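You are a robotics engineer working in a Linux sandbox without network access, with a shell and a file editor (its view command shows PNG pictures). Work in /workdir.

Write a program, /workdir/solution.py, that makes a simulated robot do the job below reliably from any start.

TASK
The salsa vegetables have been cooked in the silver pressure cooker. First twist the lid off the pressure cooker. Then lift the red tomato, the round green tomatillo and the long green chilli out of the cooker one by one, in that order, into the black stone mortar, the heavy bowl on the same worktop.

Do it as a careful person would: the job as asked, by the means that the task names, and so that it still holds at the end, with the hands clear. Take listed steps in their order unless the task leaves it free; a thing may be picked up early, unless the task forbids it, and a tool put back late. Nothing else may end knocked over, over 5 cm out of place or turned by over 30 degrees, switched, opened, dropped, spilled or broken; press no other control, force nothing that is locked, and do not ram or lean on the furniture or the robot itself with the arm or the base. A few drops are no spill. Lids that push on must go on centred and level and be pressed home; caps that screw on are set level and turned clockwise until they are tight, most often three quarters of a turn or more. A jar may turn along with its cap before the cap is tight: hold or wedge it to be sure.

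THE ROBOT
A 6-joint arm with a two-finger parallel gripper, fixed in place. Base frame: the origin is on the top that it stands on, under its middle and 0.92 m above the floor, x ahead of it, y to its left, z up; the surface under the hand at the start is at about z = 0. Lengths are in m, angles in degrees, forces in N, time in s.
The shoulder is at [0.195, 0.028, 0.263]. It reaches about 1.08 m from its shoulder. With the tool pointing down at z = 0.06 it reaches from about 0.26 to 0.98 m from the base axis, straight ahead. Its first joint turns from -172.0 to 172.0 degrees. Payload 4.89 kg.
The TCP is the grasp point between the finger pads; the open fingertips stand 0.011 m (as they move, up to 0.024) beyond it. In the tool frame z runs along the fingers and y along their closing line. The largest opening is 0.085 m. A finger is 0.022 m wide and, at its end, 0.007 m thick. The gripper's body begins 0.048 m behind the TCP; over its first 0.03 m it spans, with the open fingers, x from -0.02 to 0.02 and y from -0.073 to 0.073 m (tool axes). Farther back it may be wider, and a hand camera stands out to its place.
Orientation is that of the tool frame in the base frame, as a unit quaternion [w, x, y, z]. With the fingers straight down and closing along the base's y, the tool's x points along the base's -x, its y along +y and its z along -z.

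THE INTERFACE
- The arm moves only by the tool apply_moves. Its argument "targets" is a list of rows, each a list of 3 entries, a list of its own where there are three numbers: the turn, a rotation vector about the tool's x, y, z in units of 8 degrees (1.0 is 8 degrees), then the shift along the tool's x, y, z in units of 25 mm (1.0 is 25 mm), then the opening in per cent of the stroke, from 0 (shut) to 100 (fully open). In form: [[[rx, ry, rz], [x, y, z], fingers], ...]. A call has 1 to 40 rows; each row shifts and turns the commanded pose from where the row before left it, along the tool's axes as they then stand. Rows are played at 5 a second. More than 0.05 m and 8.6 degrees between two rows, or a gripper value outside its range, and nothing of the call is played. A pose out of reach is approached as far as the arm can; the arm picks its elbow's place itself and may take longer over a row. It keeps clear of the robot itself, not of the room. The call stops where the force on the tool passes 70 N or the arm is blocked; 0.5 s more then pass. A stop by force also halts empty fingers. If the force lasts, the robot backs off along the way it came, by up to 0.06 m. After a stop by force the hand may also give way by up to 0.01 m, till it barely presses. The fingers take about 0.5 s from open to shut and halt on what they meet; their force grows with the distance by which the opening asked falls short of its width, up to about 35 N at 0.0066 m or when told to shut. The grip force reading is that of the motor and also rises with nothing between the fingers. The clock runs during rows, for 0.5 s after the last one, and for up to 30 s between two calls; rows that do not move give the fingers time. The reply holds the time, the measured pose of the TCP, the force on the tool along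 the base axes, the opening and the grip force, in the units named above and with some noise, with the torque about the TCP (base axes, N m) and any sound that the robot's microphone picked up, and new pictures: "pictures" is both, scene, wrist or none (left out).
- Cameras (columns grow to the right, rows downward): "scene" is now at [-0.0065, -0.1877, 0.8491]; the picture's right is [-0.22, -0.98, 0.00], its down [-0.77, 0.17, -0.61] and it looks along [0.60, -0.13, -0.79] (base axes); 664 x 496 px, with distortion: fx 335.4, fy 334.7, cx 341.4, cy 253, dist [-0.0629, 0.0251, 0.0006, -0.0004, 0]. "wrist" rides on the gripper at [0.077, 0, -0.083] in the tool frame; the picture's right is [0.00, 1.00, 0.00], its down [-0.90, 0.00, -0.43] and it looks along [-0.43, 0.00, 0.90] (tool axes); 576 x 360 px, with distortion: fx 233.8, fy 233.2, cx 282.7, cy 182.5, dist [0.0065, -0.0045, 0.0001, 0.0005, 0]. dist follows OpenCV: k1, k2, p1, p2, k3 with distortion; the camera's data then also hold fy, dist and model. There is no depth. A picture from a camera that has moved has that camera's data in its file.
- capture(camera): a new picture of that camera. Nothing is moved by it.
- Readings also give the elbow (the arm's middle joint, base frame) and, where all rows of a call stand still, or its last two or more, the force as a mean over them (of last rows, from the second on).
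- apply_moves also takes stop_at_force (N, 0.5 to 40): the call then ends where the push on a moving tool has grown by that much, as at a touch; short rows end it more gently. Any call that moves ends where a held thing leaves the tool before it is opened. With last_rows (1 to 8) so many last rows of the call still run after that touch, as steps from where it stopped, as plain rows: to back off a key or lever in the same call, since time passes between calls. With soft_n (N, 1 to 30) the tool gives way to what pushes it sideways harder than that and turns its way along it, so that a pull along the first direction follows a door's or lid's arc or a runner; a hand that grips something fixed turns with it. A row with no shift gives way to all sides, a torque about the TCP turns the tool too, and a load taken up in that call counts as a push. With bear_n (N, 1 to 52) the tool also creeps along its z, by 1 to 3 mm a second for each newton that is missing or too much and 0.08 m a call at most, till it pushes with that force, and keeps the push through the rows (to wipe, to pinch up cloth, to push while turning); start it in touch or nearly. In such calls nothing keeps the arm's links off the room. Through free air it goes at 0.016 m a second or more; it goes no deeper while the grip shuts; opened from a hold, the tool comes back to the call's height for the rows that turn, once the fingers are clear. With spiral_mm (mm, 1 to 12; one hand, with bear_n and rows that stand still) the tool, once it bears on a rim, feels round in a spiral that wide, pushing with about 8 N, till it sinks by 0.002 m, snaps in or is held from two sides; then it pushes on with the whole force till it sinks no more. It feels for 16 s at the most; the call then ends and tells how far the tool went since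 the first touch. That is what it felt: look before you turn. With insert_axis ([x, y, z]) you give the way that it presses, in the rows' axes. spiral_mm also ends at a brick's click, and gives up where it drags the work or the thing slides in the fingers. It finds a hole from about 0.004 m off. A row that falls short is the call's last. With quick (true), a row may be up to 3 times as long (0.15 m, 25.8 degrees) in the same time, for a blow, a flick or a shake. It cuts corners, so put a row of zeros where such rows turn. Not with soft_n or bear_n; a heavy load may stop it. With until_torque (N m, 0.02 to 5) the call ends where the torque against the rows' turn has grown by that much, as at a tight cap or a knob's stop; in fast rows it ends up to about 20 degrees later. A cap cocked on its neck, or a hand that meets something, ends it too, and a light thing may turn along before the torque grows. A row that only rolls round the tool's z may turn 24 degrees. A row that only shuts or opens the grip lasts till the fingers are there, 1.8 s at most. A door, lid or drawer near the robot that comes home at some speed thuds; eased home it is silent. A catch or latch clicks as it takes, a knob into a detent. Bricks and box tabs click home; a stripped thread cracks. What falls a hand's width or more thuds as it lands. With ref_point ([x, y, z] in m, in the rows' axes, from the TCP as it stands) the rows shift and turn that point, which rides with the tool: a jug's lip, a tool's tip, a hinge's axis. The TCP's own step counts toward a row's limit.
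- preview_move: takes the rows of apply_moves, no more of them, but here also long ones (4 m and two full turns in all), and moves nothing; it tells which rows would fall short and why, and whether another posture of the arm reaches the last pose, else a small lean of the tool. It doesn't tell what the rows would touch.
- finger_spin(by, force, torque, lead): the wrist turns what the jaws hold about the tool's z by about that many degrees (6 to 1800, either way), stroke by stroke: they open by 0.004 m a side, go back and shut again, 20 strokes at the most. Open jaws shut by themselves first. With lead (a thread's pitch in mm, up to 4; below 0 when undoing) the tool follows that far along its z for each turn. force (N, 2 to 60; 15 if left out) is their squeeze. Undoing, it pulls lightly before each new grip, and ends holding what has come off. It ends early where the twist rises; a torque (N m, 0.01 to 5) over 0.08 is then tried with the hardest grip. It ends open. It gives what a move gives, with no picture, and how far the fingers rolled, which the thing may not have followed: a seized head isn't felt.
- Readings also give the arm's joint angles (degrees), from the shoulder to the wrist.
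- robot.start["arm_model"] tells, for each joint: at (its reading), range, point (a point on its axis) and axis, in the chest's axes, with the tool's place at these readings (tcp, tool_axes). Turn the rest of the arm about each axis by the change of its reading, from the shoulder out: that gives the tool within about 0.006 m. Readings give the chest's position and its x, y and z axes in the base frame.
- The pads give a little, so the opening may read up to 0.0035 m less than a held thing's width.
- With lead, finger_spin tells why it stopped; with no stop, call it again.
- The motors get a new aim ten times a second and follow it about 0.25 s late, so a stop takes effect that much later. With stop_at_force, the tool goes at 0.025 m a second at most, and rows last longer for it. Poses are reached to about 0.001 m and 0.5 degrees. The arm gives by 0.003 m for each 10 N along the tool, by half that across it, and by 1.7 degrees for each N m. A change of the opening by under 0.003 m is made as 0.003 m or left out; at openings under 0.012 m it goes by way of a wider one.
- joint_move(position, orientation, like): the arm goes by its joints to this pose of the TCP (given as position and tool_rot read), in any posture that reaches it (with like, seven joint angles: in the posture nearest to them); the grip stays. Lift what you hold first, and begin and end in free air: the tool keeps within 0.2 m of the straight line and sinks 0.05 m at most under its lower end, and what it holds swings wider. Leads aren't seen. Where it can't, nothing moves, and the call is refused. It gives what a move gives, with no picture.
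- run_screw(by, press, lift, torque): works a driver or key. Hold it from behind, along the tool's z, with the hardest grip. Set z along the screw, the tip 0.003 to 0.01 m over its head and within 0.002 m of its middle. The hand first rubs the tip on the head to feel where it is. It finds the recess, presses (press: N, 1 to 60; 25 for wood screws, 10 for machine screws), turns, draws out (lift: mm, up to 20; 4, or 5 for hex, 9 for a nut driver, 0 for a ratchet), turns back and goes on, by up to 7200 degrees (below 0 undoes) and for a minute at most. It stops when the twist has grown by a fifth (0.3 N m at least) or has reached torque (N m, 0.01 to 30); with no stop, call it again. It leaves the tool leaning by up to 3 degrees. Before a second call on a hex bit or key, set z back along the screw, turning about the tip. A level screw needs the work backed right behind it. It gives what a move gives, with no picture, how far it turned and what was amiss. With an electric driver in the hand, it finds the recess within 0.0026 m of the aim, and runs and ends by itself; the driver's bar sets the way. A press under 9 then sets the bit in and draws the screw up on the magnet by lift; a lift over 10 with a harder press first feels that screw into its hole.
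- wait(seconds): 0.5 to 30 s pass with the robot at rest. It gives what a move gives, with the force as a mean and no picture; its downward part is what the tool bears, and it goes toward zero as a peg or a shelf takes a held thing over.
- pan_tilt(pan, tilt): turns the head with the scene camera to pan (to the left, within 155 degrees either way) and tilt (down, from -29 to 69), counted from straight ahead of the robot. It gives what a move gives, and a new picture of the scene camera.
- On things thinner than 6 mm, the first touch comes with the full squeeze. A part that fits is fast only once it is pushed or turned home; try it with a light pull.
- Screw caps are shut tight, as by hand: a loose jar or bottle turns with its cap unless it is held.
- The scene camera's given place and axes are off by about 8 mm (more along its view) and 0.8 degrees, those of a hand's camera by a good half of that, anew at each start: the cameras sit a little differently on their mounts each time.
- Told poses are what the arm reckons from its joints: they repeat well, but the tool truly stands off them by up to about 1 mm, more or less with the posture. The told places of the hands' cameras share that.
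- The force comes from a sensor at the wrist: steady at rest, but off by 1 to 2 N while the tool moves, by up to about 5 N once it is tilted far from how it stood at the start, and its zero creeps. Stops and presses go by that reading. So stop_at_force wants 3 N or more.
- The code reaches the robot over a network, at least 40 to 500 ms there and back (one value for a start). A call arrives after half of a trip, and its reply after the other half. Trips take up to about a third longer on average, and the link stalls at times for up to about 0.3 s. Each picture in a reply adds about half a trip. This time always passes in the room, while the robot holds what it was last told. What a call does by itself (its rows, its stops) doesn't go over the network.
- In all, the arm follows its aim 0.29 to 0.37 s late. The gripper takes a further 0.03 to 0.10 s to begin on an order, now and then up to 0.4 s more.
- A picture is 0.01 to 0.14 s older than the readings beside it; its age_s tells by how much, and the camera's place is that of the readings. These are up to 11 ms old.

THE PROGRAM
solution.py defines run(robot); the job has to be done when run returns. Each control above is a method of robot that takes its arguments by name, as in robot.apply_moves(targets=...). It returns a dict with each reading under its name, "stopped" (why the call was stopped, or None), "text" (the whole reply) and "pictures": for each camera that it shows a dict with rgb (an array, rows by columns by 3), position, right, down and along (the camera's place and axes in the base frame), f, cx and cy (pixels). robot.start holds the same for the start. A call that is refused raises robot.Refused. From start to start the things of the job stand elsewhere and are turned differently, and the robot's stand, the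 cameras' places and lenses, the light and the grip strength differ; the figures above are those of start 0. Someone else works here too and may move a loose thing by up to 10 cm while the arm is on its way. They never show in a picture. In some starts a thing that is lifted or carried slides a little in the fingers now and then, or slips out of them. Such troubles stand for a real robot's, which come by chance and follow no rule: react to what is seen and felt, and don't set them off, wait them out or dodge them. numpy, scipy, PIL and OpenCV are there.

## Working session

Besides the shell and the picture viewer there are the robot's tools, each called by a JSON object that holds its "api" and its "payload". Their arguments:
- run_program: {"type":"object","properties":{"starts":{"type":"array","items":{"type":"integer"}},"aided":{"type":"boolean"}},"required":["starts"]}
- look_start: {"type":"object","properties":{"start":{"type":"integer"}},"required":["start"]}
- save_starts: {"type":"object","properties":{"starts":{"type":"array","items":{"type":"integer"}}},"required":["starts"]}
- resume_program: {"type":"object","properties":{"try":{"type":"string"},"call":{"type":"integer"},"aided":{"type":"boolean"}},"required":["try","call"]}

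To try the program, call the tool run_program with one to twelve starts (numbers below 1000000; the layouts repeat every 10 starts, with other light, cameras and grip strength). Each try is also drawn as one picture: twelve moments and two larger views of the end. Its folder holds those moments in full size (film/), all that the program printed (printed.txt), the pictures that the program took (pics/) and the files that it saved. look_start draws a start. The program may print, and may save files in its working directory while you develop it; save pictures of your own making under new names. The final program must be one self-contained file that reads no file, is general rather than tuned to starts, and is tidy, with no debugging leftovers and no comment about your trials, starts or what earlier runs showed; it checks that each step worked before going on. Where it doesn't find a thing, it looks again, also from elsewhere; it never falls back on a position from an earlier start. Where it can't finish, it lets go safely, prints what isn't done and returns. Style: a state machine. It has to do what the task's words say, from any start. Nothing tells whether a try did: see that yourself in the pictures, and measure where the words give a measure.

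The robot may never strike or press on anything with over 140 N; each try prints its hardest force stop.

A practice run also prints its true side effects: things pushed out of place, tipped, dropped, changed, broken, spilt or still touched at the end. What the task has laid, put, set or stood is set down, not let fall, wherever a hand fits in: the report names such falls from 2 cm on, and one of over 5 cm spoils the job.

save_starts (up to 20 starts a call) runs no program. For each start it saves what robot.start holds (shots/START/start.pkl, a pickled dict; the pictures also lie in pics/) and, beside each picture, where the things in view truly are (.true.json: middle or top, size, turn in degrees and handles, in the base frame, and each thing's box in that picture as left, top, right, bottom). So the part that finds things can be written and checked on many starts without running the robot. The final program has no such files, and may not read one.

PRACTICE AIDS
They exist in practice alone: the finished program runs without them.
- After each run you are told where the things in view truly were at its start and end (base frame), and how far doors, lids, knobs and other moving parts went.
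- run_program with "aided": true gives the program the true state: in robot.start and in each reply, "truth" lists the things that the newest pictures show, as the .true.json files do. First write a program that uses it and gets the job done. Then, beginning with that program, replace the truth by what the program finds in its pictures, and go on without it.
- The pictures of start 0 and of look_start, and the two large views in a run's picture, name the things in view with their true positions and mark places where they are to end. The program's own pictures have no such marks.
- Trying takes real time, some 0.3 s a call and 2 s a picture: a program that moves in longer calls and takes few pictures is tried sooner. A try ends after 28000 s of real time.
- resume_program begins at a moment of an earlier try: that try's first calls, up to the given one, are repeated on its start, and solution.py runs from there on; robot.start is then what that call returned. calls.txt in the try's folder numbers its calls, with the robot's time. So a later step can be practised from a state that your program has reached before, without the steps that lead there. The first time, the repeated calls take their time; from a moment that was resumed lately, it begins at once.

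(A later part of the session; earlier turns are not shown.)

```bash
cd /workdir; cat src/50_job.py; cat work/dev.py; cat work/fault.py; cat work/h.py
```

```text
# ---------------------------------------------------------------- the job

# Wide views as (target, camera height, yaw). The yaws vary for the sake of the calibration.
SURVEY_VIEWS = [(reach * heading(angle), WIDE_VIEW, angle + swing) for reach, angle, swing in
                ((0.62, -40, -15), (0.48, -15, 45), (0.70, 12, 0), (0.50, -8, -35))]
FURTHER_VIEWS = [(reach * heading(angle), WIDE_VIEW, angle) for reach, angle in
                 ((0.78, -30.0), (0.45, -30.0), (0.60, -65.0), (0.45, 15.0), (0.65, 40.0))]

# Stands for the lid as the thing in the hand.
LID = object()


class Job:
    """The state machine: each state is a method that acts, checks and returns the next state."""

    def __init__(self, robot):
        self.robot = robot
        self.arm = Arm(robot)
        self.eye = Eye(robot, self.arm)
        self.wide_pictures = []
        self.white = self.grid = self.bare = None
        self.cooker = self.mortar = None
        self.lid_handle = self.pot_handle = None
        self.gap_needed = RELEASE_GAP
        self.lid_pose, self.lid_rooms, self.lid_searches = None, [], 4
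        self.lid_astray = self.lid_off = False
        self.held, self.full_grip = None, STRONG_GRIP
        self.blocked = []
        self.waiting, self.in_mortar = list(VEGETABLES), {}

    def run(self):
        state, visits = self.survey, Counter()
        try:
            while state is not None:
                step = state.__name__, len(self.waiting)
                visits[step] += 1
                if visits[step] > 14:
                    raise CannotFinish(f"the step '{step[0]}' keeps failing")
                try:
                    state = state()
                except (Setback, self.robot.Refused) as setback:
                    print(f"Setback in '{step[0]}': {setback}.")
                    state = self.withdraw
            print("Done: the lid is off and the tomato, tomatillo and chilli are in the mortar.")
        except CannotFinish as reason:
            self.let_go()
            left = ["take the lid off"] * (not self.lid_off)
            left += [f"put the {kind.name} into the mortar" for kind in self.waiting]
            print(f"Stopped, because {reason}. Not done: {', '.join(left)}.")

    # ---- looking

    def centre_on(self, finder, name, near, other, yaw):
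        """Find a vessel, from further off if need be; returns its place and a close picture."""
        views = [(near, CLOSE_VIEW, yaw), (near, WIDE_VIEW, yaw + 35.0),
                 (near, WIDE_VIEW, yaw - 35.0)] + SURVEY_VIEWS + FURTHER_VIEWS
        for target, height, facing in views:
            for _ in range(3):
                picture = self.eye.look(target, height, facing)
                centre = finder(picture, other)
                if centre is None:
                    break
                if height == CLOSE_VIEW and apart(centre, target) < 0.03:
                    return centre, picture
                target, height, facing = centre, CLOSE_VIEW, yaw
        raise CannotFinish(f"the {name} is not to be found")

    def survey(self):
        """Look over the worktop, calibrate the camera and find the cooker and the mortar."""
        self.arm.rise(TRAVEL_Z + 0.1)
        for views in [SURVEY_VIEWS] + [[view] for view in FURTHER_VIEWS]:
            self.wide_pictures += [self.eye.look(*view) for view in views]
            mount = calibrate(self.wide_pictures)
            if mount is None:
                continue
            self.eye.mount = mount
            for picture in self.wide_pictures:
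                picture.set_mount(mount)
                mortar = find_mortar(picture, None)
                if mortar is not None:
                    stone = stone_colour(picture, mortar)
                    self.mortar, self.white = mortar, stone - stone.mean()
            for picture in self.wide_pictures if self.mortar is not None else []:
                self.cooker = find_cooker(picture, self.mortar)
                if self.cooker is not None:
                    return self.map_worktop
        raise CannotFinish("the cooker and the mortar are not both to be found")

    def map_worktop(self):
        self.grid, pictures = Grid((self.cooker + self.mortar) / 2, 0.65, 0.003), self.wide_pictures
        self.bare = np.any([bare_worktop(self.grid, picture, pictures[i + 1:])
                            for i, picture in enumerate(pictures[:-1])], axis=0)
        return self.inspect_cooker

    def known_obstacles(self):
        obstacles = [drum(self.cooker, POT_RADIUS, POT_RIM),
                     drum(self.mortar, MORTAR_RADIUS, MORTAR_RIM)]
        if self.pot_handle is not None:
            obstacles.append(handle(level(self.cooker, POT_HANDLE_Z), self.pot_handle))
        return obstacles + self.lid_obstacles()

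    def lid_obstacles(self):
        if self.lid_pose is None:
            return []
        knob, rot = self.lid_pose
        return [drum(knob, LID_RADIUS, LID_EDGE - POT_RIM), drum(knob, LID_RADIUS / 2, knob[2]),
                handle(knob + (LID_HANDLE_Z - KNOB_TOP) * UP, bearing(-rot[:, 0]))]

    # ---- the lid

    def inspect_cooker(self):
        """See how far the lid is turned, and choose what to do about it."""
        yaw = (bearing(self.cooker) if self.lid_handle is None
               else (self.lid_handle + self.pot_handle) / 2)
        self.cooker, picture = self.centre_on(find_cooker, "cooker", self.cooker, self.mortar, yaw)
        if find_open_pot(picture, self.mortar) is not None:
            self.lid_off = True
            return self.fetch
        self.lid_handle, self.pot_handle = find_handles(picture, self.cooker)
        self.lid_pose = level(self.cooker, KNOB_TOP), hand_down(self.lid_handle)
        gap = self.lid_handle - self.pot_handle
        if gap >= self.gap_needed:
            return self.lift_lid if self.lid_rooms else self.find_lid_room
        return self.pinch_handles if gap < pinched_gap(PINCH_ROLLS[-1]) - 7.0 else self.twist_lid

    def pinch_handles(self):
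        """Shut the jaws on both handles and lean the hand over, which shears them apart."""
        arm, gap = self.arm, self.lid_handle - self.pot_handle
        rolls = [roll for roll in PINCH_ROLLS if pinched_gap(roll) >= gap]

        def pose(gap, roll, back=0.0):
            return pinch_pose(self.cooker, self.pot_handle, gap, roll, back)

        arm.grip = 85.0
        arm.move(*pose(gap, rolls[0], 0.15))
        arm.move(*pose(gap, rolls[0], 0.10))
        if arm.feel(pose(gap, rolls[0])[0], 8.0, step=0.005):
            raise Setback("the fingers met something before they were round the handles")
        arm.set_fingers(0.0, rows=3, pressing=True)
        if not 0.022 < arm.width < 0.055:
            raise Setback("the handles are not between the fingers")
        for _ in range(3):
            rolls = [roll for roll in rolls if roll > np.degrees(np.arccos(-arm.aim[1][2, 2])) + 1]
            stopped = arm.follow([pose(pinched_gap(roll), roll) for roll in rolls], pressing=True)
            if not stopped or "left the tool" not in stopped:
                break
        arm.set_fingers(0.064, rows=3, pressing=True)
        arm.move(arm.aim[0] - 0.04 * arm.aim[1][:, 2], step=0.02)
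        arm.move(level(arm.aim[0], TRAVEL_Z), hand_down(self.lid_handle))
        return self.inspect_cooker

    def twist_lid(self):
        """Bear on the dome with spread fingers, which holds the pot fast, and turn the lid."""
        arm = self.arm
        still_to_go = self.gap_needed + 14.0 - (self.lid_handle - self.pot_handle)
        arm.grip = 100.0
        arm.move(level(self.cooker, KNOB_TOP + 0.05), hand_down(self.lid_handle + CLEAR_OF_VALVE))
        touched = (arm.feel(level(self.cooker, ON_DOME_Z + 0.012), 5.0, step=0.005)
                   or arm.feel(level(self.cooker, ON_DOME_Z - 0.012), 4.0, step=0.002))
        if not touched or abs(arm.position[2] - ON_DOME_Z) > 0.007:
            raise Setback("the fingers did not land on the lid's dome")
        arm.follow([arm.aim] * 8, bear_n=50.0)
        position, rot = arm.aim
        arm.follow([(position, turn(angle * UP) @ rot)
                    for angle in np.arange(2.0, still_to_go + 1.0, 2.0)], bear_n=50.0)
        arm.rise(arm.position[2] + 0.04, step=0.01)
        return self.inspect_cooker

    def find_lid_room(self):
        """Choose bare worktop for the lid, and confirm it in a fresh picture."""
        grid, bare, pictures = self.grid, self.bare, self.wide_pictures
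        passable = bare | (apart(grid.flat, self.cooker) < LID_RADIUS + 0.07)
        for angle in (self.pot_handle, self.lid_handle):
            passable |= handle(self.cooker, angle)(grid.flat) < 0.045

        def rooms(bare):
            return plan_lid_rooms(self.arm, grid, bare, passable, self.cooker, self.lid_handle)

        views = [(spot + 0.05 * heading(angle), WIDE_VIEW, angle) for spot, angle in rooms(bare)]
        for view in views + SURVEY_VIEWS + FURTHER_VIEWS:
            picture = self.eye.look(*view)
            bare = bare_worktop(grid, picture, pictures)
            passable |= bare
            self.lid_rooms = rooms(bare)
            if self.lid_rooms:
                return self.inspect_cooker
            pictures.append(picture)
        raise CannotFinish("there is no room on the worktop for the lid")

    def lift_lid(self):
        """Take the lid by its knob, after a small trial lift that shows whether it is free."""
        arm, (knob, rot) = self.arm, self.lid_pose
        arm.grip = 65.0
        arm.move(level(knob - 0.05 * rot[:, 2], CARRY_Z + 0.03), rot)
        arm.move(knob - 0.05 * rot[:, 2])
        self.reach_for("knob", knob - 0.001 * rot[:, 2])
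        unloaded, seat = arm.rest()[2], arm.aim[0]
        arm.set_fingers(0.0, rows=4)
        if abs(arm.width - KNOB_WIDTH) > 0.006:
            raise Setback("the knob is not between the fingers")
        arm.move(seat + 0.009 * UP, step=0.002)
        if unloaded - arm.rest()[2] > 1.7 * LID_WEIGHT:
            arm.move(seat, step=0.002)
            self.gap_needed = self.lid_handle - self.pot_handle + 4.0
            raise Setback("the lid is still locked")
        self.held, self.full_grip = LID, arm.squeeze
        self.lid_astray, self.gap_needed = True, -np.inf
        return self.lay_lid_down

    def lay_lid_down(self):
        """Carry the lid to the first of its places; a further try takes the next one."""
        spot, angle = self.lid_rooms[0]
        self.carry(level(self.arm.aim[0], KNOB_TOP + 0.045), step=0.01)
        self.carry(level(spot, KNOB_TOP + 0.045), hand_down(angle))
        self.lid_rooms.append(self.lid_rooms.pop(0))
        self.set_down(level(spot, RESTING_KNOB), 0.025, LID_WEIGHT + 2.0)
        self.lid_astray = False
        self.lid_pose = level(spot, RESTING_KNOB), hand_down(angle)
        return self.inspect_cooker

    def recover_lid(self):
        """See where the lid has fallen, and take it up again unless it lies on the worktop."""
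        self.lid_searches -= 1
        side = bearing(self.lid_rooms[0][0] - self.cooker)
        near = self.cooker + 0.13 * heading(side)
        for first in (135.0, 110.0):
            pictures = [self.eye.look(near, CLOSE_VIEW, side + first + swing, aslant=0.15)
                        for swing in (0.0, 45.0, 90.0)]
            self.lid_pose = find_fallen_lid(pictures, near)
            if self.lid_pose is not None:
                if self.lid_pose[0][2] > RESTING_KNOB + 0.02 and self.arm.reaches(*self.lid_pose):
                    return self.lift_lid
                break
        self.lid_astray = False
        return self.inspect_cooker

    # ---- holding things

    def reach_for(self, name, goal):
        """Bring the open fingers round a thing; a touch just short of it is what it lies on."""
        arm = self.arm
        back = (arm.aim[0] - goal) / np.linalg.norm(arm.aim[0] - goal)
        if arm.feel(goal + 0.012 * back, 6.0, step=0.005) or arm.feel(goal, 4.0, step=0.002):
            if (arm.position - goal) @ back > 0.006:
                self.blocked.append(arm.aim)
                raise Setback(f"the hand met something on its way to the {name}")
            arm.move(arm.position + 0.0025 * back)

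    def check_hold(self):
        """Take up slack if the held thing has slid, and give it up if it is gone."""
        arm = self.arm
        if self.held is LID:
            holding = arm.width > KNOB_WIDTH / 2
        else:
            least = self.held.kind.firm / 2
            if arm.squeeze < least:
                arm.rest()
            for _ in range(2):
                if arm.squeeze < least:
                    arm.set_fingers(arm.grip / 100.0 * STROKE - 0.0032)
            holding = arm.squeeze >= SLACK_GRIP
        if not holding:
            self.held = None
            raise Setback("the load slipped out of the fingers")

    def carry(self, goal, rot=None, step=0.02):
        for _ in range(4):
            stopped = self.arm.follow(self.arm.line(goal, rot, step, spin=6.0))
            self.check_hold()
            if not stopped:
                return
            if "left the tool" not in stopped:
                break
        raise Setback("the load was stopped on its way")

    def set_down(self, goal, highest, force):
        """Lower the load until it rests, at most `highest` above `goal`, and let go of it."""
        arm = self.arm
        touched = (arm.feel(goal + (highest + 0.005) * UP, force + 2.0, step=0.005)
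                   or arm.feel(goal - 0.012 * UP, force, step=0.002))
        self.check_hold()
        if not touched or arm.position[2] > goal[2] + highest:
            self.blocked.append(arm.aim)
            raise Setback("the load did not come to rest where it should")
        arm.set_fingers(arm.width + 0.010)
        self.held = None
        arm.rise(arm.aim[0][2] + 0.05, step=0.008)

    def grip_gently(self, kind, span):
        """Close just so far that the vegetable pushes back.

        The jaws make no small steps, so each tighter try begins from a wider opening.
        """
        arm = self.arm
        opening = span - kind.bite * np.clip(STRONG_GRIP / self.full_grip, 1.0, 1.45)
        while opening > max(span - 0.015, 0.55 * kind.width):
            arm.set_fingers(opening)
            if arm.squeeze >= kind.firm:
                return
            opening -= 0.0010 if arm.squeeze > SLACK_GRIP else 0.0024
            arm.set_fingers(opening + 0.008)
        raise Setback(f"the {kind.name} is not between the fingers")

    # ---- the vegetables

    def fetch(self):
        """Look into the pot for the next vegetable and lift it out."""
        kind = self.waiting[0]
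        for swing in (0.0, 40.0):
            self.cooker, picture = self.centre_on(find_open_pot, "open pot", self.cooker,
                                                  self.mortar, bearing(self.cooker) + swing)
            pieces = find_pieces(picture, self.white, self.cooker, POT_WALL[0][0], POT_FLOOR)
            if kind in pieces:
                return self.pick(pieces, POT_FLOOR, [vessel(self.cooker, POT_WALL)])
        return self.search_worktop

    def search_worktop(self):
        """The next vegetable is in neither vessel: look for it on the worktop."""
        kind = self.waiting[0]
        between = [(point, CLOSE_VIEW, bearing(point))
                   for point in np.linspace(self.cooker, self.mortar, 4)]
        for target, height, yaw in between + SURVEY_VIEWS + FURTHER_VIEWS:
            pieces = find_pieces(self.eye.look(target, height, yaw), self.white, target, 0.4, 0.0)
            if kind not in pieces:
                continue
            near = level(pieces[kind].centre)
            pieces = find_pieces(self.eye.look(near, CLOSE_VIEW, bearing(near)),
                                 self.white, near, 0.1, 0.0)
            if kind in pieces and apart(near, self.mortar) < MORTAR_RADIUS:
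                return self.check_mortar
            if kind in pieces and apart(near, self.cooker) > POT_RADIUS:
                inside = self.grid.margin(self.bare)
                clutter = [lambda points: 0.004 + 0.1 * np.maximum(inside(points), -0.07)]
                return self.pick(pieces, 0.0, self.known_obstacles() + clutter)
        raise CannotFinish(f"the {kind.name} is not to be found")

    def pick(self, pieces, floor, obstacles):
        arm, kind = self.arm, self.waiting[0]
        obstacles += [piece.obstacle for piece in pieces.values() if piece.kind != kind]
        grasp = plan_grasp(arm, pieces[kind], floor, obstacles, self.blocked)
        bare = np.all([self.bare] + [gap(self.grid.flat) > 0.02 for gap in self.lid_obstacles()], 0)
        route = plan_route(self.grid, bare, level(grasp.position), self.mortar)
        arm.grip = 100.0 * grasp.opening / STROKE
        arm.move(level(grasp.position, CARRY_Z + 0.04), grasp.rot)
        arm.move(level(grasp.position, CARRY_Z))
        self.reach_for(kind.name, grasp.position)
        self.grip_gently(kind, grasp.span)
        self.held = Load(kind, float(np.linalg.norm(arm.position - pieces[kind].centre)),
                         by_ends=arm.width > (kind.length + kind.width) / 2)
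        self.carry(arm.aim[0] + 0.03 * UP, step=0.006)
        self.carry(level(arm.aim[0], CARRY_Z))
        for corner in route:
            self.carry(level(corner, CARRY_Z), hand_down(bearing(corner)), step=0.025)
        return self.deliver

    def deliver(self):
        """Bring the vegetable over the mortar, look where there is room and lay it there."""
        arm, load = self.arm, self.held
        self.carry(level(arm.aim[0], max(CARRY_Z, arm.aim[0][2])))
        for z in (CARRY_Z, CARRY_Z, CARRY_Z + 0.1, CARRY_Z + 0.1, CARRY_Z + 0.15, CARRY_Z):
            yaw = bearing(self.mortar)
            self.carry(level(self.mortar, z) + 0.015 * heading(yaw), hand_down(yaw))
            picture = self.eye.picture()
            picture.hide(arm.position + load.outline @ arm.rot.T)
            mortar = find_mortar(picture, self.cooker, least=0.3)
            if mortar is not None:
                shift, self.mortar = apart(mortar, self.mortar), mortar
                if shift < 0.01:
                    break
                self.in_mortar = {}
        else:
            raise Setback("the mortar is not below the hand")
        others = {**self.pieces_in_mortar(picture), **self.in_mortar}
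        others.pop(load.kind, None)
        spot, rot = plan_set_down(arm, load, self.mortar, others.values(), self.blocked)
        self.carry(level(spot, CARRY_Z - 0.05), rot)
        self.set_down(level(spot, load.tcp_height(MORTAR_FLOOR)), 0.049, 3.0)
        return self.check_mortar

    def pieces_in_mortar(self, picture):
        return find_pieces(picture, self.white, self.mortar, MORTAR_RADIUS, MORTAR_FLOOR)

    def check_mortar(self):
        """See which vegetables lie in the mortar."""
        self.in_mortar = {}
        for swing in (0.0, 40.0):
            self.mortar, picture = self.centre_on(find_mortar, "mortar", self.mortar, self.cooker,
                                                  bearing(self.mortar) + swing)
            self.in_mortar.update(self.pieces_in_mortar(picture))
            if all(kind in self.in_mortar or kind in self.waiting[1:] for kind in VEGETABLES):
                break
        self.waiting = [kind for kind in VEGETABLES if kind not in self.in_mortar]
        return self.fetch if self.waiting else None

    # ---- when something has gone wrong

    def withdraw(self):
        """Go on with a load, or get the empty hand clear and start again from looking."""
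        arm = self.arm
        if self.held is not None:
            return self.lay_lid_down if self.held is LID else self.deliver
        if arm.aim[0][2] < CARRY_Z:
            if arm.squeeze > SLACK_GRIP:
                arm.set_fingers(arm.width + 0.02)
            if apart(arm.position, self.cooker) > POT_RADIUS and arm.rot[2, 2] > -0.95:
                arm.move(arm.aim[0] - 0.03 * arm.aim[1][:, 2], step=0.01)
            arm.rise(CARRY_Z, step=0.015)
        if self.cooker is None or self.mortar is None:
            return self.survey
        if self.lid_astray and self.lid_searches:
            return self.recover_lid
        return self.check_mortar if self.lid_off else self.inspect_cooker

    def let_go(self):
        """Set any load down where it is, and lift the hand clear."""
        arm = self.arm
        try:
            if self.held is not None:
                arm.feel(level(arm.aim[0], 0.015), 3.0)
            arm.set_fingers(arm.width + 0.012)
            arm.rise(TRAVEL_Z, step=0.015)
        except (Setback, self.robot.Refused) as setback:
            print(f"The hand could not be lifted clear: {setback}.")


def run(robot):
    Job(robot).run()


# ---- dev wrapper
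import pickle as _pk
_tr=open('trace.txt','w')
def T(*a): print(*a,file=_tr); _tr.flush()
class Spy:
    def __init__(s, robot):
        s.r=robot; s.start=dict(robot.start); s.Refused=robot.Refused; s.log=[]; s.last=robot.start; s.truth={}; s.tag=''; s.n=0
        s.note(robot.start)
    def note(s,rep):
        if 'position' in rep: s.last=rep
        for t in rep.get('truth') or []: s.truth[t['name']]=t
        if rep.get('pictures') and 'wrist' in rep['pictures']:
            s.log.append(dict(s.last,pictures=rep['pictures'],truth=rep.get('truth'),tag=s.tag))
        return rep
    def __getattr__(s,n):
        f=getattr(s.r,n)
        def g(**k):
            rep=s.note(f(**k)); s.n+=1
            if n!='capture':
                rows=k.get('targets')
                T('     #%d %s'%(s.n,n[:5]),'rows %d g %.1f'%(len(rows),rows[-1][2]*0.85) if rows else '',{a:b for a,b in k.items() if a!='targets'} or '',
                  *[rep.get(x) for x in ('clock','position','ft_force','width','grip_force')],(rep.get('stopped') or '')[:45],rep.get('sound') or rep.get('sounds') or '')
            return rep
        return g
    def show(s,tag=''):
        l=s.last; T('  ',tag,*[l.get(k) for k in ('clock','position','ft_force','width','grip_force')])
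    def save(s): _pk.dump(s.log,open('log.pkl','wb'))


def FAULT(job,r):
    """Let go of the lid and of vegetables part-way, to practise the recovery."""
    rng=np.random.default_rng(int(abs(r.start['position'][0]*1e4+r.start['pictures']['wrist']['f']*1e3))+SEED)
    arm=job.arm; carry=job.carry; done=set()
    def faulty(goal,rot=None,step=0.02):
        what='lid' if job.held is LID else job.held.kind.name
        d=apart(goal,arm.aim[0])
        if what in WHAT and what not in done and d>0.2 and rng.random()<WHAT[what]:
            poses=arm.line(goal,rot,step,spin=6.0)
            frac=rng.uniform(0.07,0.22)/d if what=='lid' else rng.uniform(0.05,0.95)
            k=max(1,int(frac*len(poses))); g=arm.grip
            rows=[]; p,R=arm.aim
            for i,(q,Q) in enumerate(poses[:k+3][:40]):
                rows.append([(Rotation.from_matrix(R.T@Q).as_rotvec(degrees=True)/8).tolist(),(R.T@(q-p)/0.025).tolist(),g if i<k else min(100,arm.width/0.00085+15)]); p,R=q,Q
            arm.reading=r.apply_moves(targets=rows); arm.aim=arm.position,arm.rot
            arm.grip=rows[-1][2]; arm.follow([arm.aim]*2); arm.grip=g; arm.follow([arm.aim]*3)
            print('FAULT',what,poses[k][0].round(3)); done.add(what)
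            job.check_hold()
        if d>0.2: done.add(what)
        return carry(goal,rot,step)
    job.carry=faulty
import sys, glob, pickle, time, json, numpy as np, cv2
from scipy.spatial.transform import Rotation
def load():
    src=''.join(open(f).read() for f in sorted(glob.glob('/workdir/src/*.py')))
    import types; m=types.ModuleType('sol'); sys.modules['sol']=m; exec(compile(src,'sol','exec'),m.__dict__); return m
S=load()
np.set_printoptions(precision=4,suppress=True,linewidth=170)
class FakeArm:
    def __init__(s,l):
        w,x,y,z=l['tool_rot']; s.position=np.array(l['position']); s.rot=Rotation.from_quat([x,y,z,w]).as_matrix(); s.width=l['width']
def getlog(d,n=3,mount=None):
    log=[l for l in pickle.load(open(d+'/log.pkl','rb')) if 'wrist' in l['pictures'] and l.get('tag')!='']
    for l in log: l['pic']=S.Picture(l['pictures']['wrist'],FakeArm(l),np.zeros(6))
    if mount is None: mount=S.calibrate([l['pic'] for l in log[:n]])
    for l in log: l['pic'].set_mount(mount)
    return log,mount
def truth(l,name):
    for t in l['truth'] or []:
        if t['name']==name: return t
def axis(t,off):
    h=t['yaw']-90; return S.level(t['centre'])-off*S.heading(h),h
NAMES={'tomato':'plum tomato','tomatillo':'tomatillo','chilli':'jalapeno chilli'}
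def mm(v): return None if v is None else np.round(np.array(v)[:2]*1e3,1).tolist()
```

```bash
cd /workdir; cat runs/055_start8/trace.txt | cut -c1-220 | tail -120; cat runs/055_start8/printed.txt | tail -30
```

```text
     #153 apply rows 2 g 85.0  401.2 [0.5579, -0.5121, 0.3525] [0.2, -0.3, 0.3] 0.085 0.1  
    plan_grasp ('tomato', [0.4676, -0.5299, 0.029], 135, [0.468, -0.5293, 0.0302], [[-26.0, 17.0, 0.0], 46.0], 0.085, -0.0012)
     #155 apply rows 18 g 85.0  406.7 [0.4683, -0.5293, 0.3001] [0.3, -0.6, -0.2] 0.085 0.2  
     #156 apply rows 3 g 85.0  408.2 [0.4685, -0.5293, 0.26] [0.2, -0.8, 0.2] 0.085 0.1  
     #157 apply rows 40 g 85.0 {'stop_at_force': 6.0} 416.9 [0.4698, -0.5297, 0.0755] [0.1, -0.2, -0.3] 0.085 0.0 stopped in row 39: the force on the tool chan 
   feel True 416.9 [0.4698, -0.5297, 0.0755] [0.1, -0.2, -0.3] 0.085 0.0
> withdraw 416.9
     #158 apply rows 14 g 85.0  420.7 [0.4689, -0.5293, 0.2605] [0.3, -0.6, -0.2] 0.085 0.0  
> check_mortar 420.7
     #159 apply rows 4 g 85.0  422.4 [0.4692, -0.5292, 0.33] [0.1, -0.4, -0.2] 0.085 0.1  
     #160 apply rows 27 g 85.0  428.8 [0.8419, 0.1346, 0.3561] [0.5, -0.6, -0.7] 0.085 0.1  
     #161 apply rows 2 g 85.0  430.1 [0.8417, 0.1339, 0.3582] [0.1, -0.4, -0.2] 0.085 0.2  
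     #163 apply rows 8 g 85.0  433.3 [0.845, 0.1723, 0.3529] [0.1, -1.1, -0.7] 0.085 0.2  
> fetch 433.3
     #165 apply rows 26 g 85.0  440.1 [0.5574, -0.5157, 0.3508] [0.6, 0.2, 0.0] 0.085 0.1  
     #166 apply rows 2 g 85.0  441.5 [0.5576, -0.5144, 0.3526] [0.7, -0.3, -1.0] 0.085 0.0  
    plan_grasp ('tomato', [0.468, -0.5306, 0.029], 138, [0.4685, -0.5301, 0.0302], [[-24.0, 18.0, 0.0], -132.0], 0.085, -0.0007)
     #168 apply rows 18 g 85.0  447.0 [0.4691, -0.5297, 0.3001] [0.5, -0.6, 0.1] 0.085 0.1  
     #169 apply rows 3 g 85.0  448.5 [0.4685, -0.5298, 0.2602] [0.0, -0.4, 0.3] 0.085 0.1  
     #170 apply rows 40 g 85.0 {'stop_at_force': 6.0} 457.6 [0.4702, -0.5294, 0.0669] [0.4, 0.1, -0.3] 0.085 0.1 stopped in row 40: the force on the tool chan 
   feel True 457.6 [0.4702, -0.5294, 0.0669] [0.4, 0.1, -0.3] 0.085 0.1
> withdraw 457.6
     #171 apply rows 14 g 85.0  461.5 [0.4705, -0.529, 0.2603] [0.7, -0.4, -0.6] 0.085 0.2  
> check_mortar 461.5
     #172 apply rows 4 g 85.0  463.3 [0.4704, -0.5288, 0.3304] [-0.4, -0.7, -0.5] 0.085 0.1  
     #173 apply rows 27 g 85.0  469.7 [0.8395, 0.136, 0.3586] [0.6, -0.4, 0.2] 0.085 0.0  
     #175 apply rows 8 g 85.0  473.0 [0.8433, 0.1735, 0.3535] [0.0, -0.6, -0.1] 0.085 0.0  
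> fetch 473.0
     #177 apply rows 26 g 85.0  479.7 [0.558, -0.515, 0.353] [0.4, 0.1, -0.4] 0.085 0.0  
    plan_grasp ('tomato', [0.4678, -0.5307, 0.029], 137, [0.4683, -0.53, 0.0301], [[-33.0, 23.0, 0.0], -131.0], 0.085, 0.0004)
     #179 apply rows 19 g 85.0  485.4 [0.4696, -0.5308, 0.3] [0.6, -0.1, -0.1] 0.085 0.1  
     #180 apply rows 3 g 85.0  487.0 [0.4699, -0.5303, 0.2602] [0.3, -0.5, 0.4] 0.085 0.1  
     #181 apply rows 40 g 85.0 {'stop_at_force': 6.0} 492.5 [0.4691, -0.5304, 0.155] [0.4, -0.4, 0.1] 0.085 0.1 stopped in row 23: the force on the tool chan 
   feel True 492.5 [0.4691, -0.5304, 0.155] [0.4, -0.4, 0.1] 0.085 0.1
> withdraw 492.5
     #182 apply rows 9 g 85.0  495.2 [0.4693, -0.5302, 0.2603] [0.2, -0.1, -0.3] 0.085 0.1  
> check_mortar 495.2
     #183 apply rows 4 g 85.0  496.9 [0.469, -0.5301, 0.3302] [0.2, -0.8, -0.8] 0.085 0.0  
     #184 apply rows 27 g 85.0  503.3 [0.8417, 0.135, 0.3578] [0.1, -0.6, -0.2] 0.085 0.1  
     #186 apply rows 8 g 85.0  506.5 [0.8454, 0.173, 0.3526] [0.5, -0.4, -0.1] 0.085 0.1  
> fetch 506.5
     #188 apply rows 26 g 85.0  513.4 [0.5569, -0.515, 0.3524] [0.3, 0.2, -0.2] 0.085 0.0  
    plan_grasp ('tomato', [0.4682, -0.5302, 0.029], 136, [0.4686, -0.5297, 0.0302], [[-24.0, 19.0, 0.0], 47.0], 0.085, -0.0012)
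     #190 apply rows 18 g 85.0  518.9 [0.4692, -0.5293, 0.2993] [0.5, -0.5, 0.1] 0.085 0.1  
     #191 apply rows 3 g 85.0  520.5 [0.4694, -0.5294, 0.259] [0.2, -0.4, 0.1] 0.085 0.0  
     #192 apply rows 40 g 85.0 {'stop_at_force': 6.0} 529.2 [0.4708, -0.5292, 0.0746] [0.6, 0.6, 0.4] 0.085 0.1 stopped in row 39: the force on the tool chan 
   feel True 529.2 [0.4708, -0.5292, 0.0746] [0.6, 0.6, 0.4] 0.085 0.1
> withdraw 529.2
     #193 apply rows 14 g 85.0  533.0 [0.4707, -0.5295, 0.2601] [-0.4, -0.5, -0.5] 0.085 0.2  
> check_mortar 533.0
     #194 apply rows 4 g 85.0  534.8 [0.4711, -0.5296, 0.3304] [-0.3, -0.1, -0.3] 0.085 0.0  
     #195 apply rows 27 g 85.0  541.2 [0.8441, 0.134, 0.3571] [0.2, 0.2, 0.3] 0.085 0.1  
     #196 apply rows 2 g 85.0  542.6 [0.8408, 0.134, 0.3578] [1.1, -0.5, 0.0] 0.085 0.1  
     #198 apply rows 8 g 85.0  545.9 [0.844, 0.1715, 0.3531] [0.7, -0.4, 0.0] 0.085 0.1  
> fetch 545.9
     #200 apply rows 26 g 85.0  552.7 [0.558, -0.5156, 0.3516] [0.3, 0.2, -0.2] 0.085 0.1  
    plan_grasp ('tomato', [0.4696, -0.5326, 0.029], 138, [0.4705, -0.531, 0.0311], [[-36.0, 19.0, 0.0], 51.0], 0.085, -0.0004)
     #202 apply rows 20 g 85.0  558.5 [0.471, -0.5321, 0.2993] [0.8, -0.4, 0.3] 0.085 0.1  
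     #203 apply rows 3 g 85.0  560.1 [0.4711, -0.5318, 0.2595] [0.3, -1.2, 0.8] 0.085 0.0  
     #204 apply rows 40 g 85.0 {'stop_at_force': 6.0} 565.5 [0.4714, -0.5308, 0.157] [1.0, -0.9, 0.2] 0.085 0.0 stopped in row 23: the force on the tool chan 
   feel True 565.5 [0.4714, -0.5308, 0.157] [1.0, -0.9, 0.2] 0.085 0.0
> withdraw 565.5
     #205 apply rows 8 g 85.0  568.0 [0.4714, -0.5316, 0.2601] [0.0, -0.7, -0.5] 0.085 0.0  
> check_mortar 568.0
     #206 apply rows 4 g 85.0  569.8 [0.4715, -0.5316, 0.3297] [0.0, -0.7, -0.2] 0.085 0.2  
     #207 apply rows 27 g 85.0  576.1 [0.8402, 0.1339, 0.3588] [0.2, -0.5, 0.1] 0.085 0.0  
     #209 apply rows 8 g 85.0  579.4 [0.8438, 0.1721, 0.3542] [0.1, -0.7, 0.1] 0.085 0.1  
> fetch 579.4
     #211 apply rows 26 g 85.0  586.2 [0.558, -0.5162, 0.3522] [0.9, -0.2, 0.0] 0.085 0.1  
    plan_grasp ('tomato', [0.4696, -0.5325, 0.029], 138, [0.4701, -0.5317, 0.0301], [[-34.0, 22.0, 0.0], -130.0], 0.085, 0.0002)
     #213 apply rows 19 g 85.0  591.9 [0.4717, -0.5334, 0.2996] [0.1, -0.7, 0.3] 0.085 0.1  
     #214 apply rows 2 g 85.0  593.2 [0.4699, -0.5319, 0.2993] [0.2, 0.1, 0.1] 0.085 0.0  
     #215 apply rows 3 g 85.0  594.8 [0.47, -0.532, 0.2598] [0.3, -1.0, 0.2] 0.085 0.2  
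     #216 apply rows 40 g 85.0 {'stop_at_force': 6.0} 600.2 [0.4694, -0.5319, 0.1551] [0.6, -0.9, 0.0] 0.085 0.1 stopped in row 23: the force on the tool chan 
   feel True 600.2 [0.4694, -0.5319, 0.1551] [0.6, -0.9, 0.0] 0.085 0.1
> withdraw 600.2
     #217 apply rows 8 g 85.0  602.8 [0.469, -0.5314, 0.2607] [0.4, -0.4, 0.3] 0.085 0.1  
> check_mortar 602.8
     #218 apply rows 4 g 85.0  604.5 [0.4691, -0.5314, 0.3301] [0.5, -0.9, -0.7] 0.085 0.0  
     #219 apply rows 27 g 85.0  610.9 [0.8396, 0.1351, 0.3595] [0.4, -0.4, 0.3] 0.085 0.2  
     #220 apply rows 2 g 85.0  612.2 [0.8415, 0.1338, 0.3588] [0.4, -0.8, 0.3] 0.085 0.1  
     #222 apply rows 8 g 85.0  615.4 [0.8448, 0.1727, 0.3526] [0.2, -0.1, 0.4] 0.085 0.1  
> fetch 615.4
     #224 apply rows 26 g 85.0  622.2 [0.5581, -0.5164, 0.355] [0.9, 0.2, -0.4] 0.085 0.0  
     #225 apply rows 2 g 85.0  623.5 [0.5575, -0.5148, 0.3529] [0.9, -0.4, 0.1] 0.085 0.0  
    plan_grasp ('tomato', [0.4698, -0.5332, 0.029], 138, [0.47, -0.5326, 0.0303], [[-23.0, 12.0, 0.0], -130.0], 0.085, -0.0028)
     #227 apply rows 17 g 85.0  628.7 [0.4703, -0.5323, 0.2998] [0.7, -0.4, 0.2] 0.085 0.1  
     #228 apply rows 3 g 85.0  630.3 [0.4708, -0.5316, 0.2597] [0.5, -0.6, 0.6] 0.085 0.1  
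     #229 apply rows 40 g 85.0 {'stop_at_force': 6.0} 637.2 [0.4707, -0.5321, 0.1183] [1.0, -1.0, 0.2] 0.085 0.0 stopped in row 30: the force on the tool chan 
   feel True 637.2 [0.4707, -0.5321, 0.1183] [1.0, -1.0, 0.2] 0.085 0.0
> withdraw 637.2
     #230 apply rows 11 g 85.0  640.3 [0.4698, -0.5314, 0.261] [0.5, -0.6, 0.0] 0.085 0.1  
> check_mortar 640.3
     #231 apply rows 4 g 85.0  642.1 [0.4695, -0.5312, 0.3311] [0.1, -0.4, -0.3] 0.085 0.1  
     #232 apply rows 27 g 85.0  648.4 [0.8357, 0.1385, 0.3601] [0.0, -0.8, 0.0] 0.085 0.1  
     #233 apply rows 2 g 85.0  649.8 [0.8405, 0.1342, 0.3577] [0.5, -0.6, -0.7] 0.085 0.0  
     #235 apply rows 8 g 85.0  652.9 [0.8449, 0.1715, 0.3527] [-0.4, -0.8, 0.5] 0.085 0.1  
> fetch 652.9
     #237 apply rows 26 g 85.0  659.8 [0.5528, -0.5142, 0.3493] [0.3, -0.2, -0.3] 0.085 0.0  
     #238 apply rows 2 g 85.0  661.1 [0.5553, -0.5158, 0.3524] [0.5, 0.1, -0.8] 0.085 0.0  
    plan_grasp ('tomato', [0.4691, -0.5328, 0.029], 139, [0.4695, -0.5322, 0.0302], [[-25.0, 17.0, 0.0], 49.0], 0.085, -0.0006)
     #240 apply rows 18 g 85.0  666.6 [0.4692, -0.532, 0.2996] [1.2, -0.5, 0.3] 0.085 0.1  
     #241 apply rows 3 g 85.0  668.1 [0.4694, -0.5322, 0.2599] [0.5, -0.9, 0.3] 0.085 0.0  
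     #242 apply rows 40 g 85.0 {'stop_at_force': 6.0} 676.6 [0.47, -0.5319, 0.0811] [-0.2, -0.7, 0.2] 0.085 0.0 stopped in row 38: the force on the tool chan 
   feel True 676.6 [0.47, -0.5319, 0.0811] [-0.2, -0.7, 0.2] 0.085 0.0
> withdraw 676.6
     #243 apply rows 13 g 85.0  680.2 [0.4692, -0.532, 0.2606] [0.2, -0.5, -0.6] 0.085 0.1  
> check_mortar 680.2
     #244 apply rows 4 g 85.0  682.0 [0.4691, -0.5318, 0.3306] [0.1, -0.6, -0.5] 0.085 0.1  
     #245 apply rows 27 g 85.0  688.3 [0.8403, 0.1347, 0.3579] [0.1, -0.7, -0.2] 0.085 0.1  
     #247 apply rows 8 g 85.0  691.6 [0.8436, 0.1717, 0.3523] [0.5, -1.1, 0.3] 0.085 0.1  
> fetch 691.6
     #249 apply rows 26 g 85.0  698.5 [0.5545, -0.516, 0.3525] [0.2, 0.5, -0.4] 0.085 0.0  
    plan_grasp ('tomato', [0.4702, -0.5347, 0.029], 139, [0.4711, -0.533, 0.0311], [[-36.0, 19.0, 0.0], 52.0], 0.085, 0.0006)
     #251 apply rows 20 g 85.0  704.3 [0.4691, -0.533, 0.3001] [-0.2, -0.7, 0.3] 0.085 0.0  
     #252 apply rows 3 g 85.0  705.9 [0.4695, -0.5332, 0.2602] [-0.1, -0.7, 0.2] 0.085 0.1  
     #253 apply rows 40 g 85.0 {'stop_at_force': 6.0} 711.3 [0.47, -0.5323, 0.1578] [0.7, -0.4, 0.5] 0.085 0.0 stopped in row 23: the force on the tool chan 
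   feel True 711.3 [0.47, -0.5323, 0.1578] [0.7, -0.4, 0.5] 0.085 0.0
     #254 apply rows 2 g 85.0  712.8 [0.47, -0.5323, 0.1578] [0.4, -0.4, 0.6] 0.085 0.1  
     #255 apply rows 13 g 85.0  716.4 [0.4696, -0.5322, 0.3296] [-0.1, -0.9, -0.2] 0.085 0.1  
FAULT lid [ 0.551 -0.383  0.251]
Setback in 'lay_lid_down': the load slipped out of the fingers.
FAULT tomato [ 0.455 -0.4    0.26 ]
Setback in 'fetch': the load slipped out of the fingers.
Setback in 'fetch': the hand met something on its way to the tomato.
Setback in 'fetch': the hand met something on its way to the tomato.
Setback in 'fetch': the hand met something on its way to the tomato.
Setback in 'fetch': the hand met something on its way to the tomato.
Setback in 'fetch': the hand met something on its way to the tomato.
Setback in 'fetch': the hand met something on its way to the tomato.
Setback in 'fetch': the hand met something on its way to the tomato.
Setback in 'fetch': the hand met something on its way to the tomato.
Setback in 'fetch': the hand met something on its way to the tomato.
Setback in 'fetch': the hand met something on its way to the tomato.
Setback in 'fetch': the hand met something on its way to the tomato.
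Setback in 'fetch': the hand met something on its way to the tomato.
Setback in 'fetch': the hand met something on its way to the tomato.
Stopped, because the step 'withdraw' keeps failing. Not done: put the tomato into the mortar, put the tomatillo into the mortar, put the chilli into the mortar.
```

```bash
cd /workdir; ls runs/055_start8 runs/055_start8/pics | head -80; grep -n "cooker\|plan_grasp" runs/055_start8/trace.txt | cut -c1-200| head -30; sed -n 1,200p runs/055_start8/calls.txt | cut -c1-150 | sed -n 95,160p
```

```text
runs/055_start8:
calls.txt
film
film.png
log.pkl
mount.pkl
pics
printed.txt
solution.py
trace.txt

runs/055_start8/pics:
000_scene.json
000_scene.png
000_wrist.json
000_wrist.png
004_wrist.json
004_wrist.png
006_wrist.json
006_wrist.png
009_wrist.json
009_wrist.png
011_wrist.json
011_wrist.png
014_wrist.json
014_wrist.png
028_wrist.json
028_wrist.png
042_wrist.json
042_wrist.png
045_wrist.json
045_wrist.png
047_wrist.json
047_wrist.png
070_wrist.json
070_wrist.png
072_wrist.json
072_wrist.png
075_wrist.json
075_wrist.png
097_wrist.json
097_wrist.png
099_wrist.json
099_wrist.png
121_wrist.json
121_wrist.png
123_wrist.json
123_wrist.png
127_wrist.json
127_wrist.png
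138_wrist.json
138_wrist.png
140_wrist.json
140_wrist.png
144_wrist.json
144_wrist.png
155_wrist.json
155_wrist.png
157_wrist.json
157_wrist.png
160_wrist.json
160_wrist.png
170_wrist.json
170_wrist.png
172_wrist.json
172_wrist.png
174_wrist.json
174_wrist.png
186_wrist.json
186_wrist.png
188_wrist.json
188_wrist.png
191_wrist.json
191_wrist.png
200_wrist.json
200_wrist.png
202_wrist.json
202_wrist.png
206_wrist.json
206_wrist.png
7:> inspect_cooker 18.9
9:   cooker [ 0.5183 -0.4733  0.    ] lid -45.0 pot -45.0 gap 0.0
21:> inspect_cooker 48.2
23:   cooker [ 0.5184 -0.4724  0.    ] lid -26.0 pot -46.2 gap 20.2
34:> inspect_cooker 69.9
37:   cooker [ 0.5176 -0.4726  0.    ] lid -0.4 pot -46.0 gap 45.6
41:> inspect_cooker 79.6
43:   cooker [ 0.5171 -0.4717  0.    ] lid -0.8 pot -46.0 gap 45.2
89:> inspect_cooker 165.2
92:   cooker [ 0.5176 -0.4709  0.    ] lid -0.8 pot -46.0 gap 45.2
95:    plan_grasp ('tomato', [0.4863, -0.4399, 0.029], 48, [0.4864, -0.4401, 0.0304], [[9.0, 5.0, -0.0], 138.0], 0.085, 0.0087)
122:    plan_grasp ('tomato', [0.465, -0.5195, 0.029], 129, [0.4656, -0.5188, 0.0301], [[-30.0, 27.0, 0.0], 41.0], 0.085, 0.0008)
138:    plan_grasp ('tomato', [0.4685, -0.524, 0.029], 132, [0.4695, -0.5225, 0.0311], [[-34.0, 23.0, 0.0], -134.0], 0.085, 0.0008)
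154:    plan_grasp ('tomato', [0.467, -0.5265, 0.029], 135, [0.4675, -0.5259, 0.0302], [[-23.0, 19.0, 0.0], -135.0], 0.085, -0.0009)
168:    plan_grasp ('tomato', [0.4674, -0.5273, 0.029], 132, [0.4684, -0.5258, 0.0311], [[-34.0, 23.0, 0.0], 46.0], 0.085, 0.0015)
185:    plan_grasp ('tomato', [0.4676, -0.5299, 0.029], 135, [0.468, -0.5293, 0.0302], [[-26.0, 17.0, 0.0], 46.0], 0.085, -0.0012)
200:    plan_grasp ('tomato', [0.468, -0.5306, 0.029], 138, [0.4685, -0.5301, 0.0302], [[-24.0, 18.0, 0.0], -132.0], 0.085, -0.0007)
213:    plan_grasp ('tomato', [0.4678, -0.5307, 0.029], 137, [0.4683, -0.53, 0.0301], [[-33.0, 23.0, 0.0], -131.0], 0.085, 0.0004)
226:    plan_grasp ('tomato', [0.4682, -0.5302, 0.029], 136, [0.4686, -0.5297, 0.0302], [[-24.0, 19.0, 0.0], 47.0], 0.085, -0.0012)
240:    plan_grasp ('tomato', [0.4696, -0.5326, 0.029], 138, [0.4705, -0.531, 0.0311], [[-36.0, 19.0, 0.0], 51.0], 0.085, -0.0004)
253:    plan_grasp ('tomato', [0.4696, -0.5325, 0.029], 138, [0.4701, -0.5317, 0.0301], [[-34.0, 22.0, 0.0], -130.0], 0.085, 0.0002)
269:    plan_grasp ('tomato', [0.4698, -0.5332, 0.029], 138, [0.47, -0.5326, 0.0303], [[-23.0, 12.0, 0.0], -130.0], 0.085, -0.0028)
284:    plan_grasp ('tomato', [0.4691, -0.5328, 0.029], 139, [0.4695, -0.5322, 0.0302], [[-25.0, 17.0, 0.0], 49.0], 0.085, -0.0006)
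297:    plan_grasp ('tomato', [0.4702, -0.5347, 0.029], 139, [0.4711, -0.533, 0.0311], [[-36.0, 19.0, 0.0], 52.0], 0.085, 0.0006)
95 224.4 s apply_moves
96 225.0 s capture
97 231.4 s apply_moves
98 232.8 s apply_moves
99 233.3 s capture
100 238.5 s apply_moves
101 240.0 s apply_moves
102 249.2 s apply_moves
103 250.7 s apply_moves
104 254.6 s apply_moves
105 256.4 s apply_moves
106 262.7 s apply_moves
107 264.1 s apply_moves
108 264.4 s capture
109 267.3 s apply_moves
110 267.6 s capture
111 274.1 s apply_moves
112 275.4 s apply_moves
113 275.8 s capture
114 281.3 s apply_moves
115 282.9 s apply_moves
116 291.8 s apply_moves
117 293.6 s apply_moves
118 297.8 s apply_moves
119 299.1 s apply_moves
120 300.9 s apply_moves
121 307.3 s apply_moves
122 307.7 s capture
123 310.6 s apply_moves
124 310.9 s capture
125 317.4 s apply_moves
126 318.7 s apply_moves
127 319.0 s capture
128 324.1 s apply_moves
129 325.7 s apply_moves
130 333.4 s apply_moves
131 336.8 s apply_moves
132 338.6 s apply_moves
133 345.0 s apply_moves
134 346.4 s apply_moves
135 346.8 s capture
136 349.7 s apply_moves
137 350.0 s capture
138 356.5 s apply_moves
139 356.9 s capture
140 362.2 s apply_moves
141 363.7 s apply_moves
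142 372.7 s apply_moves
143 374.6 s apply_moves
144 378.8 s apply_moves
145 380.5 s apply_moves
146 381.9 s apply_moves
147 388.3 s apply_moves
148 389.6 s apply_moves
149 389.9 s capture
150 392.8 s apply_moves
151 393.2 s capture
152 399.8 s apply_moves
153 401.2 s apply_moves
154 401.6 s capture
155 406.7 s apply_moves
156 408.2 s apply_moves
157 416.9 s apply_moves
158 420.7 s apply_moves
159 422.4 s apply_moves
160 428.8 s apply_moves
```

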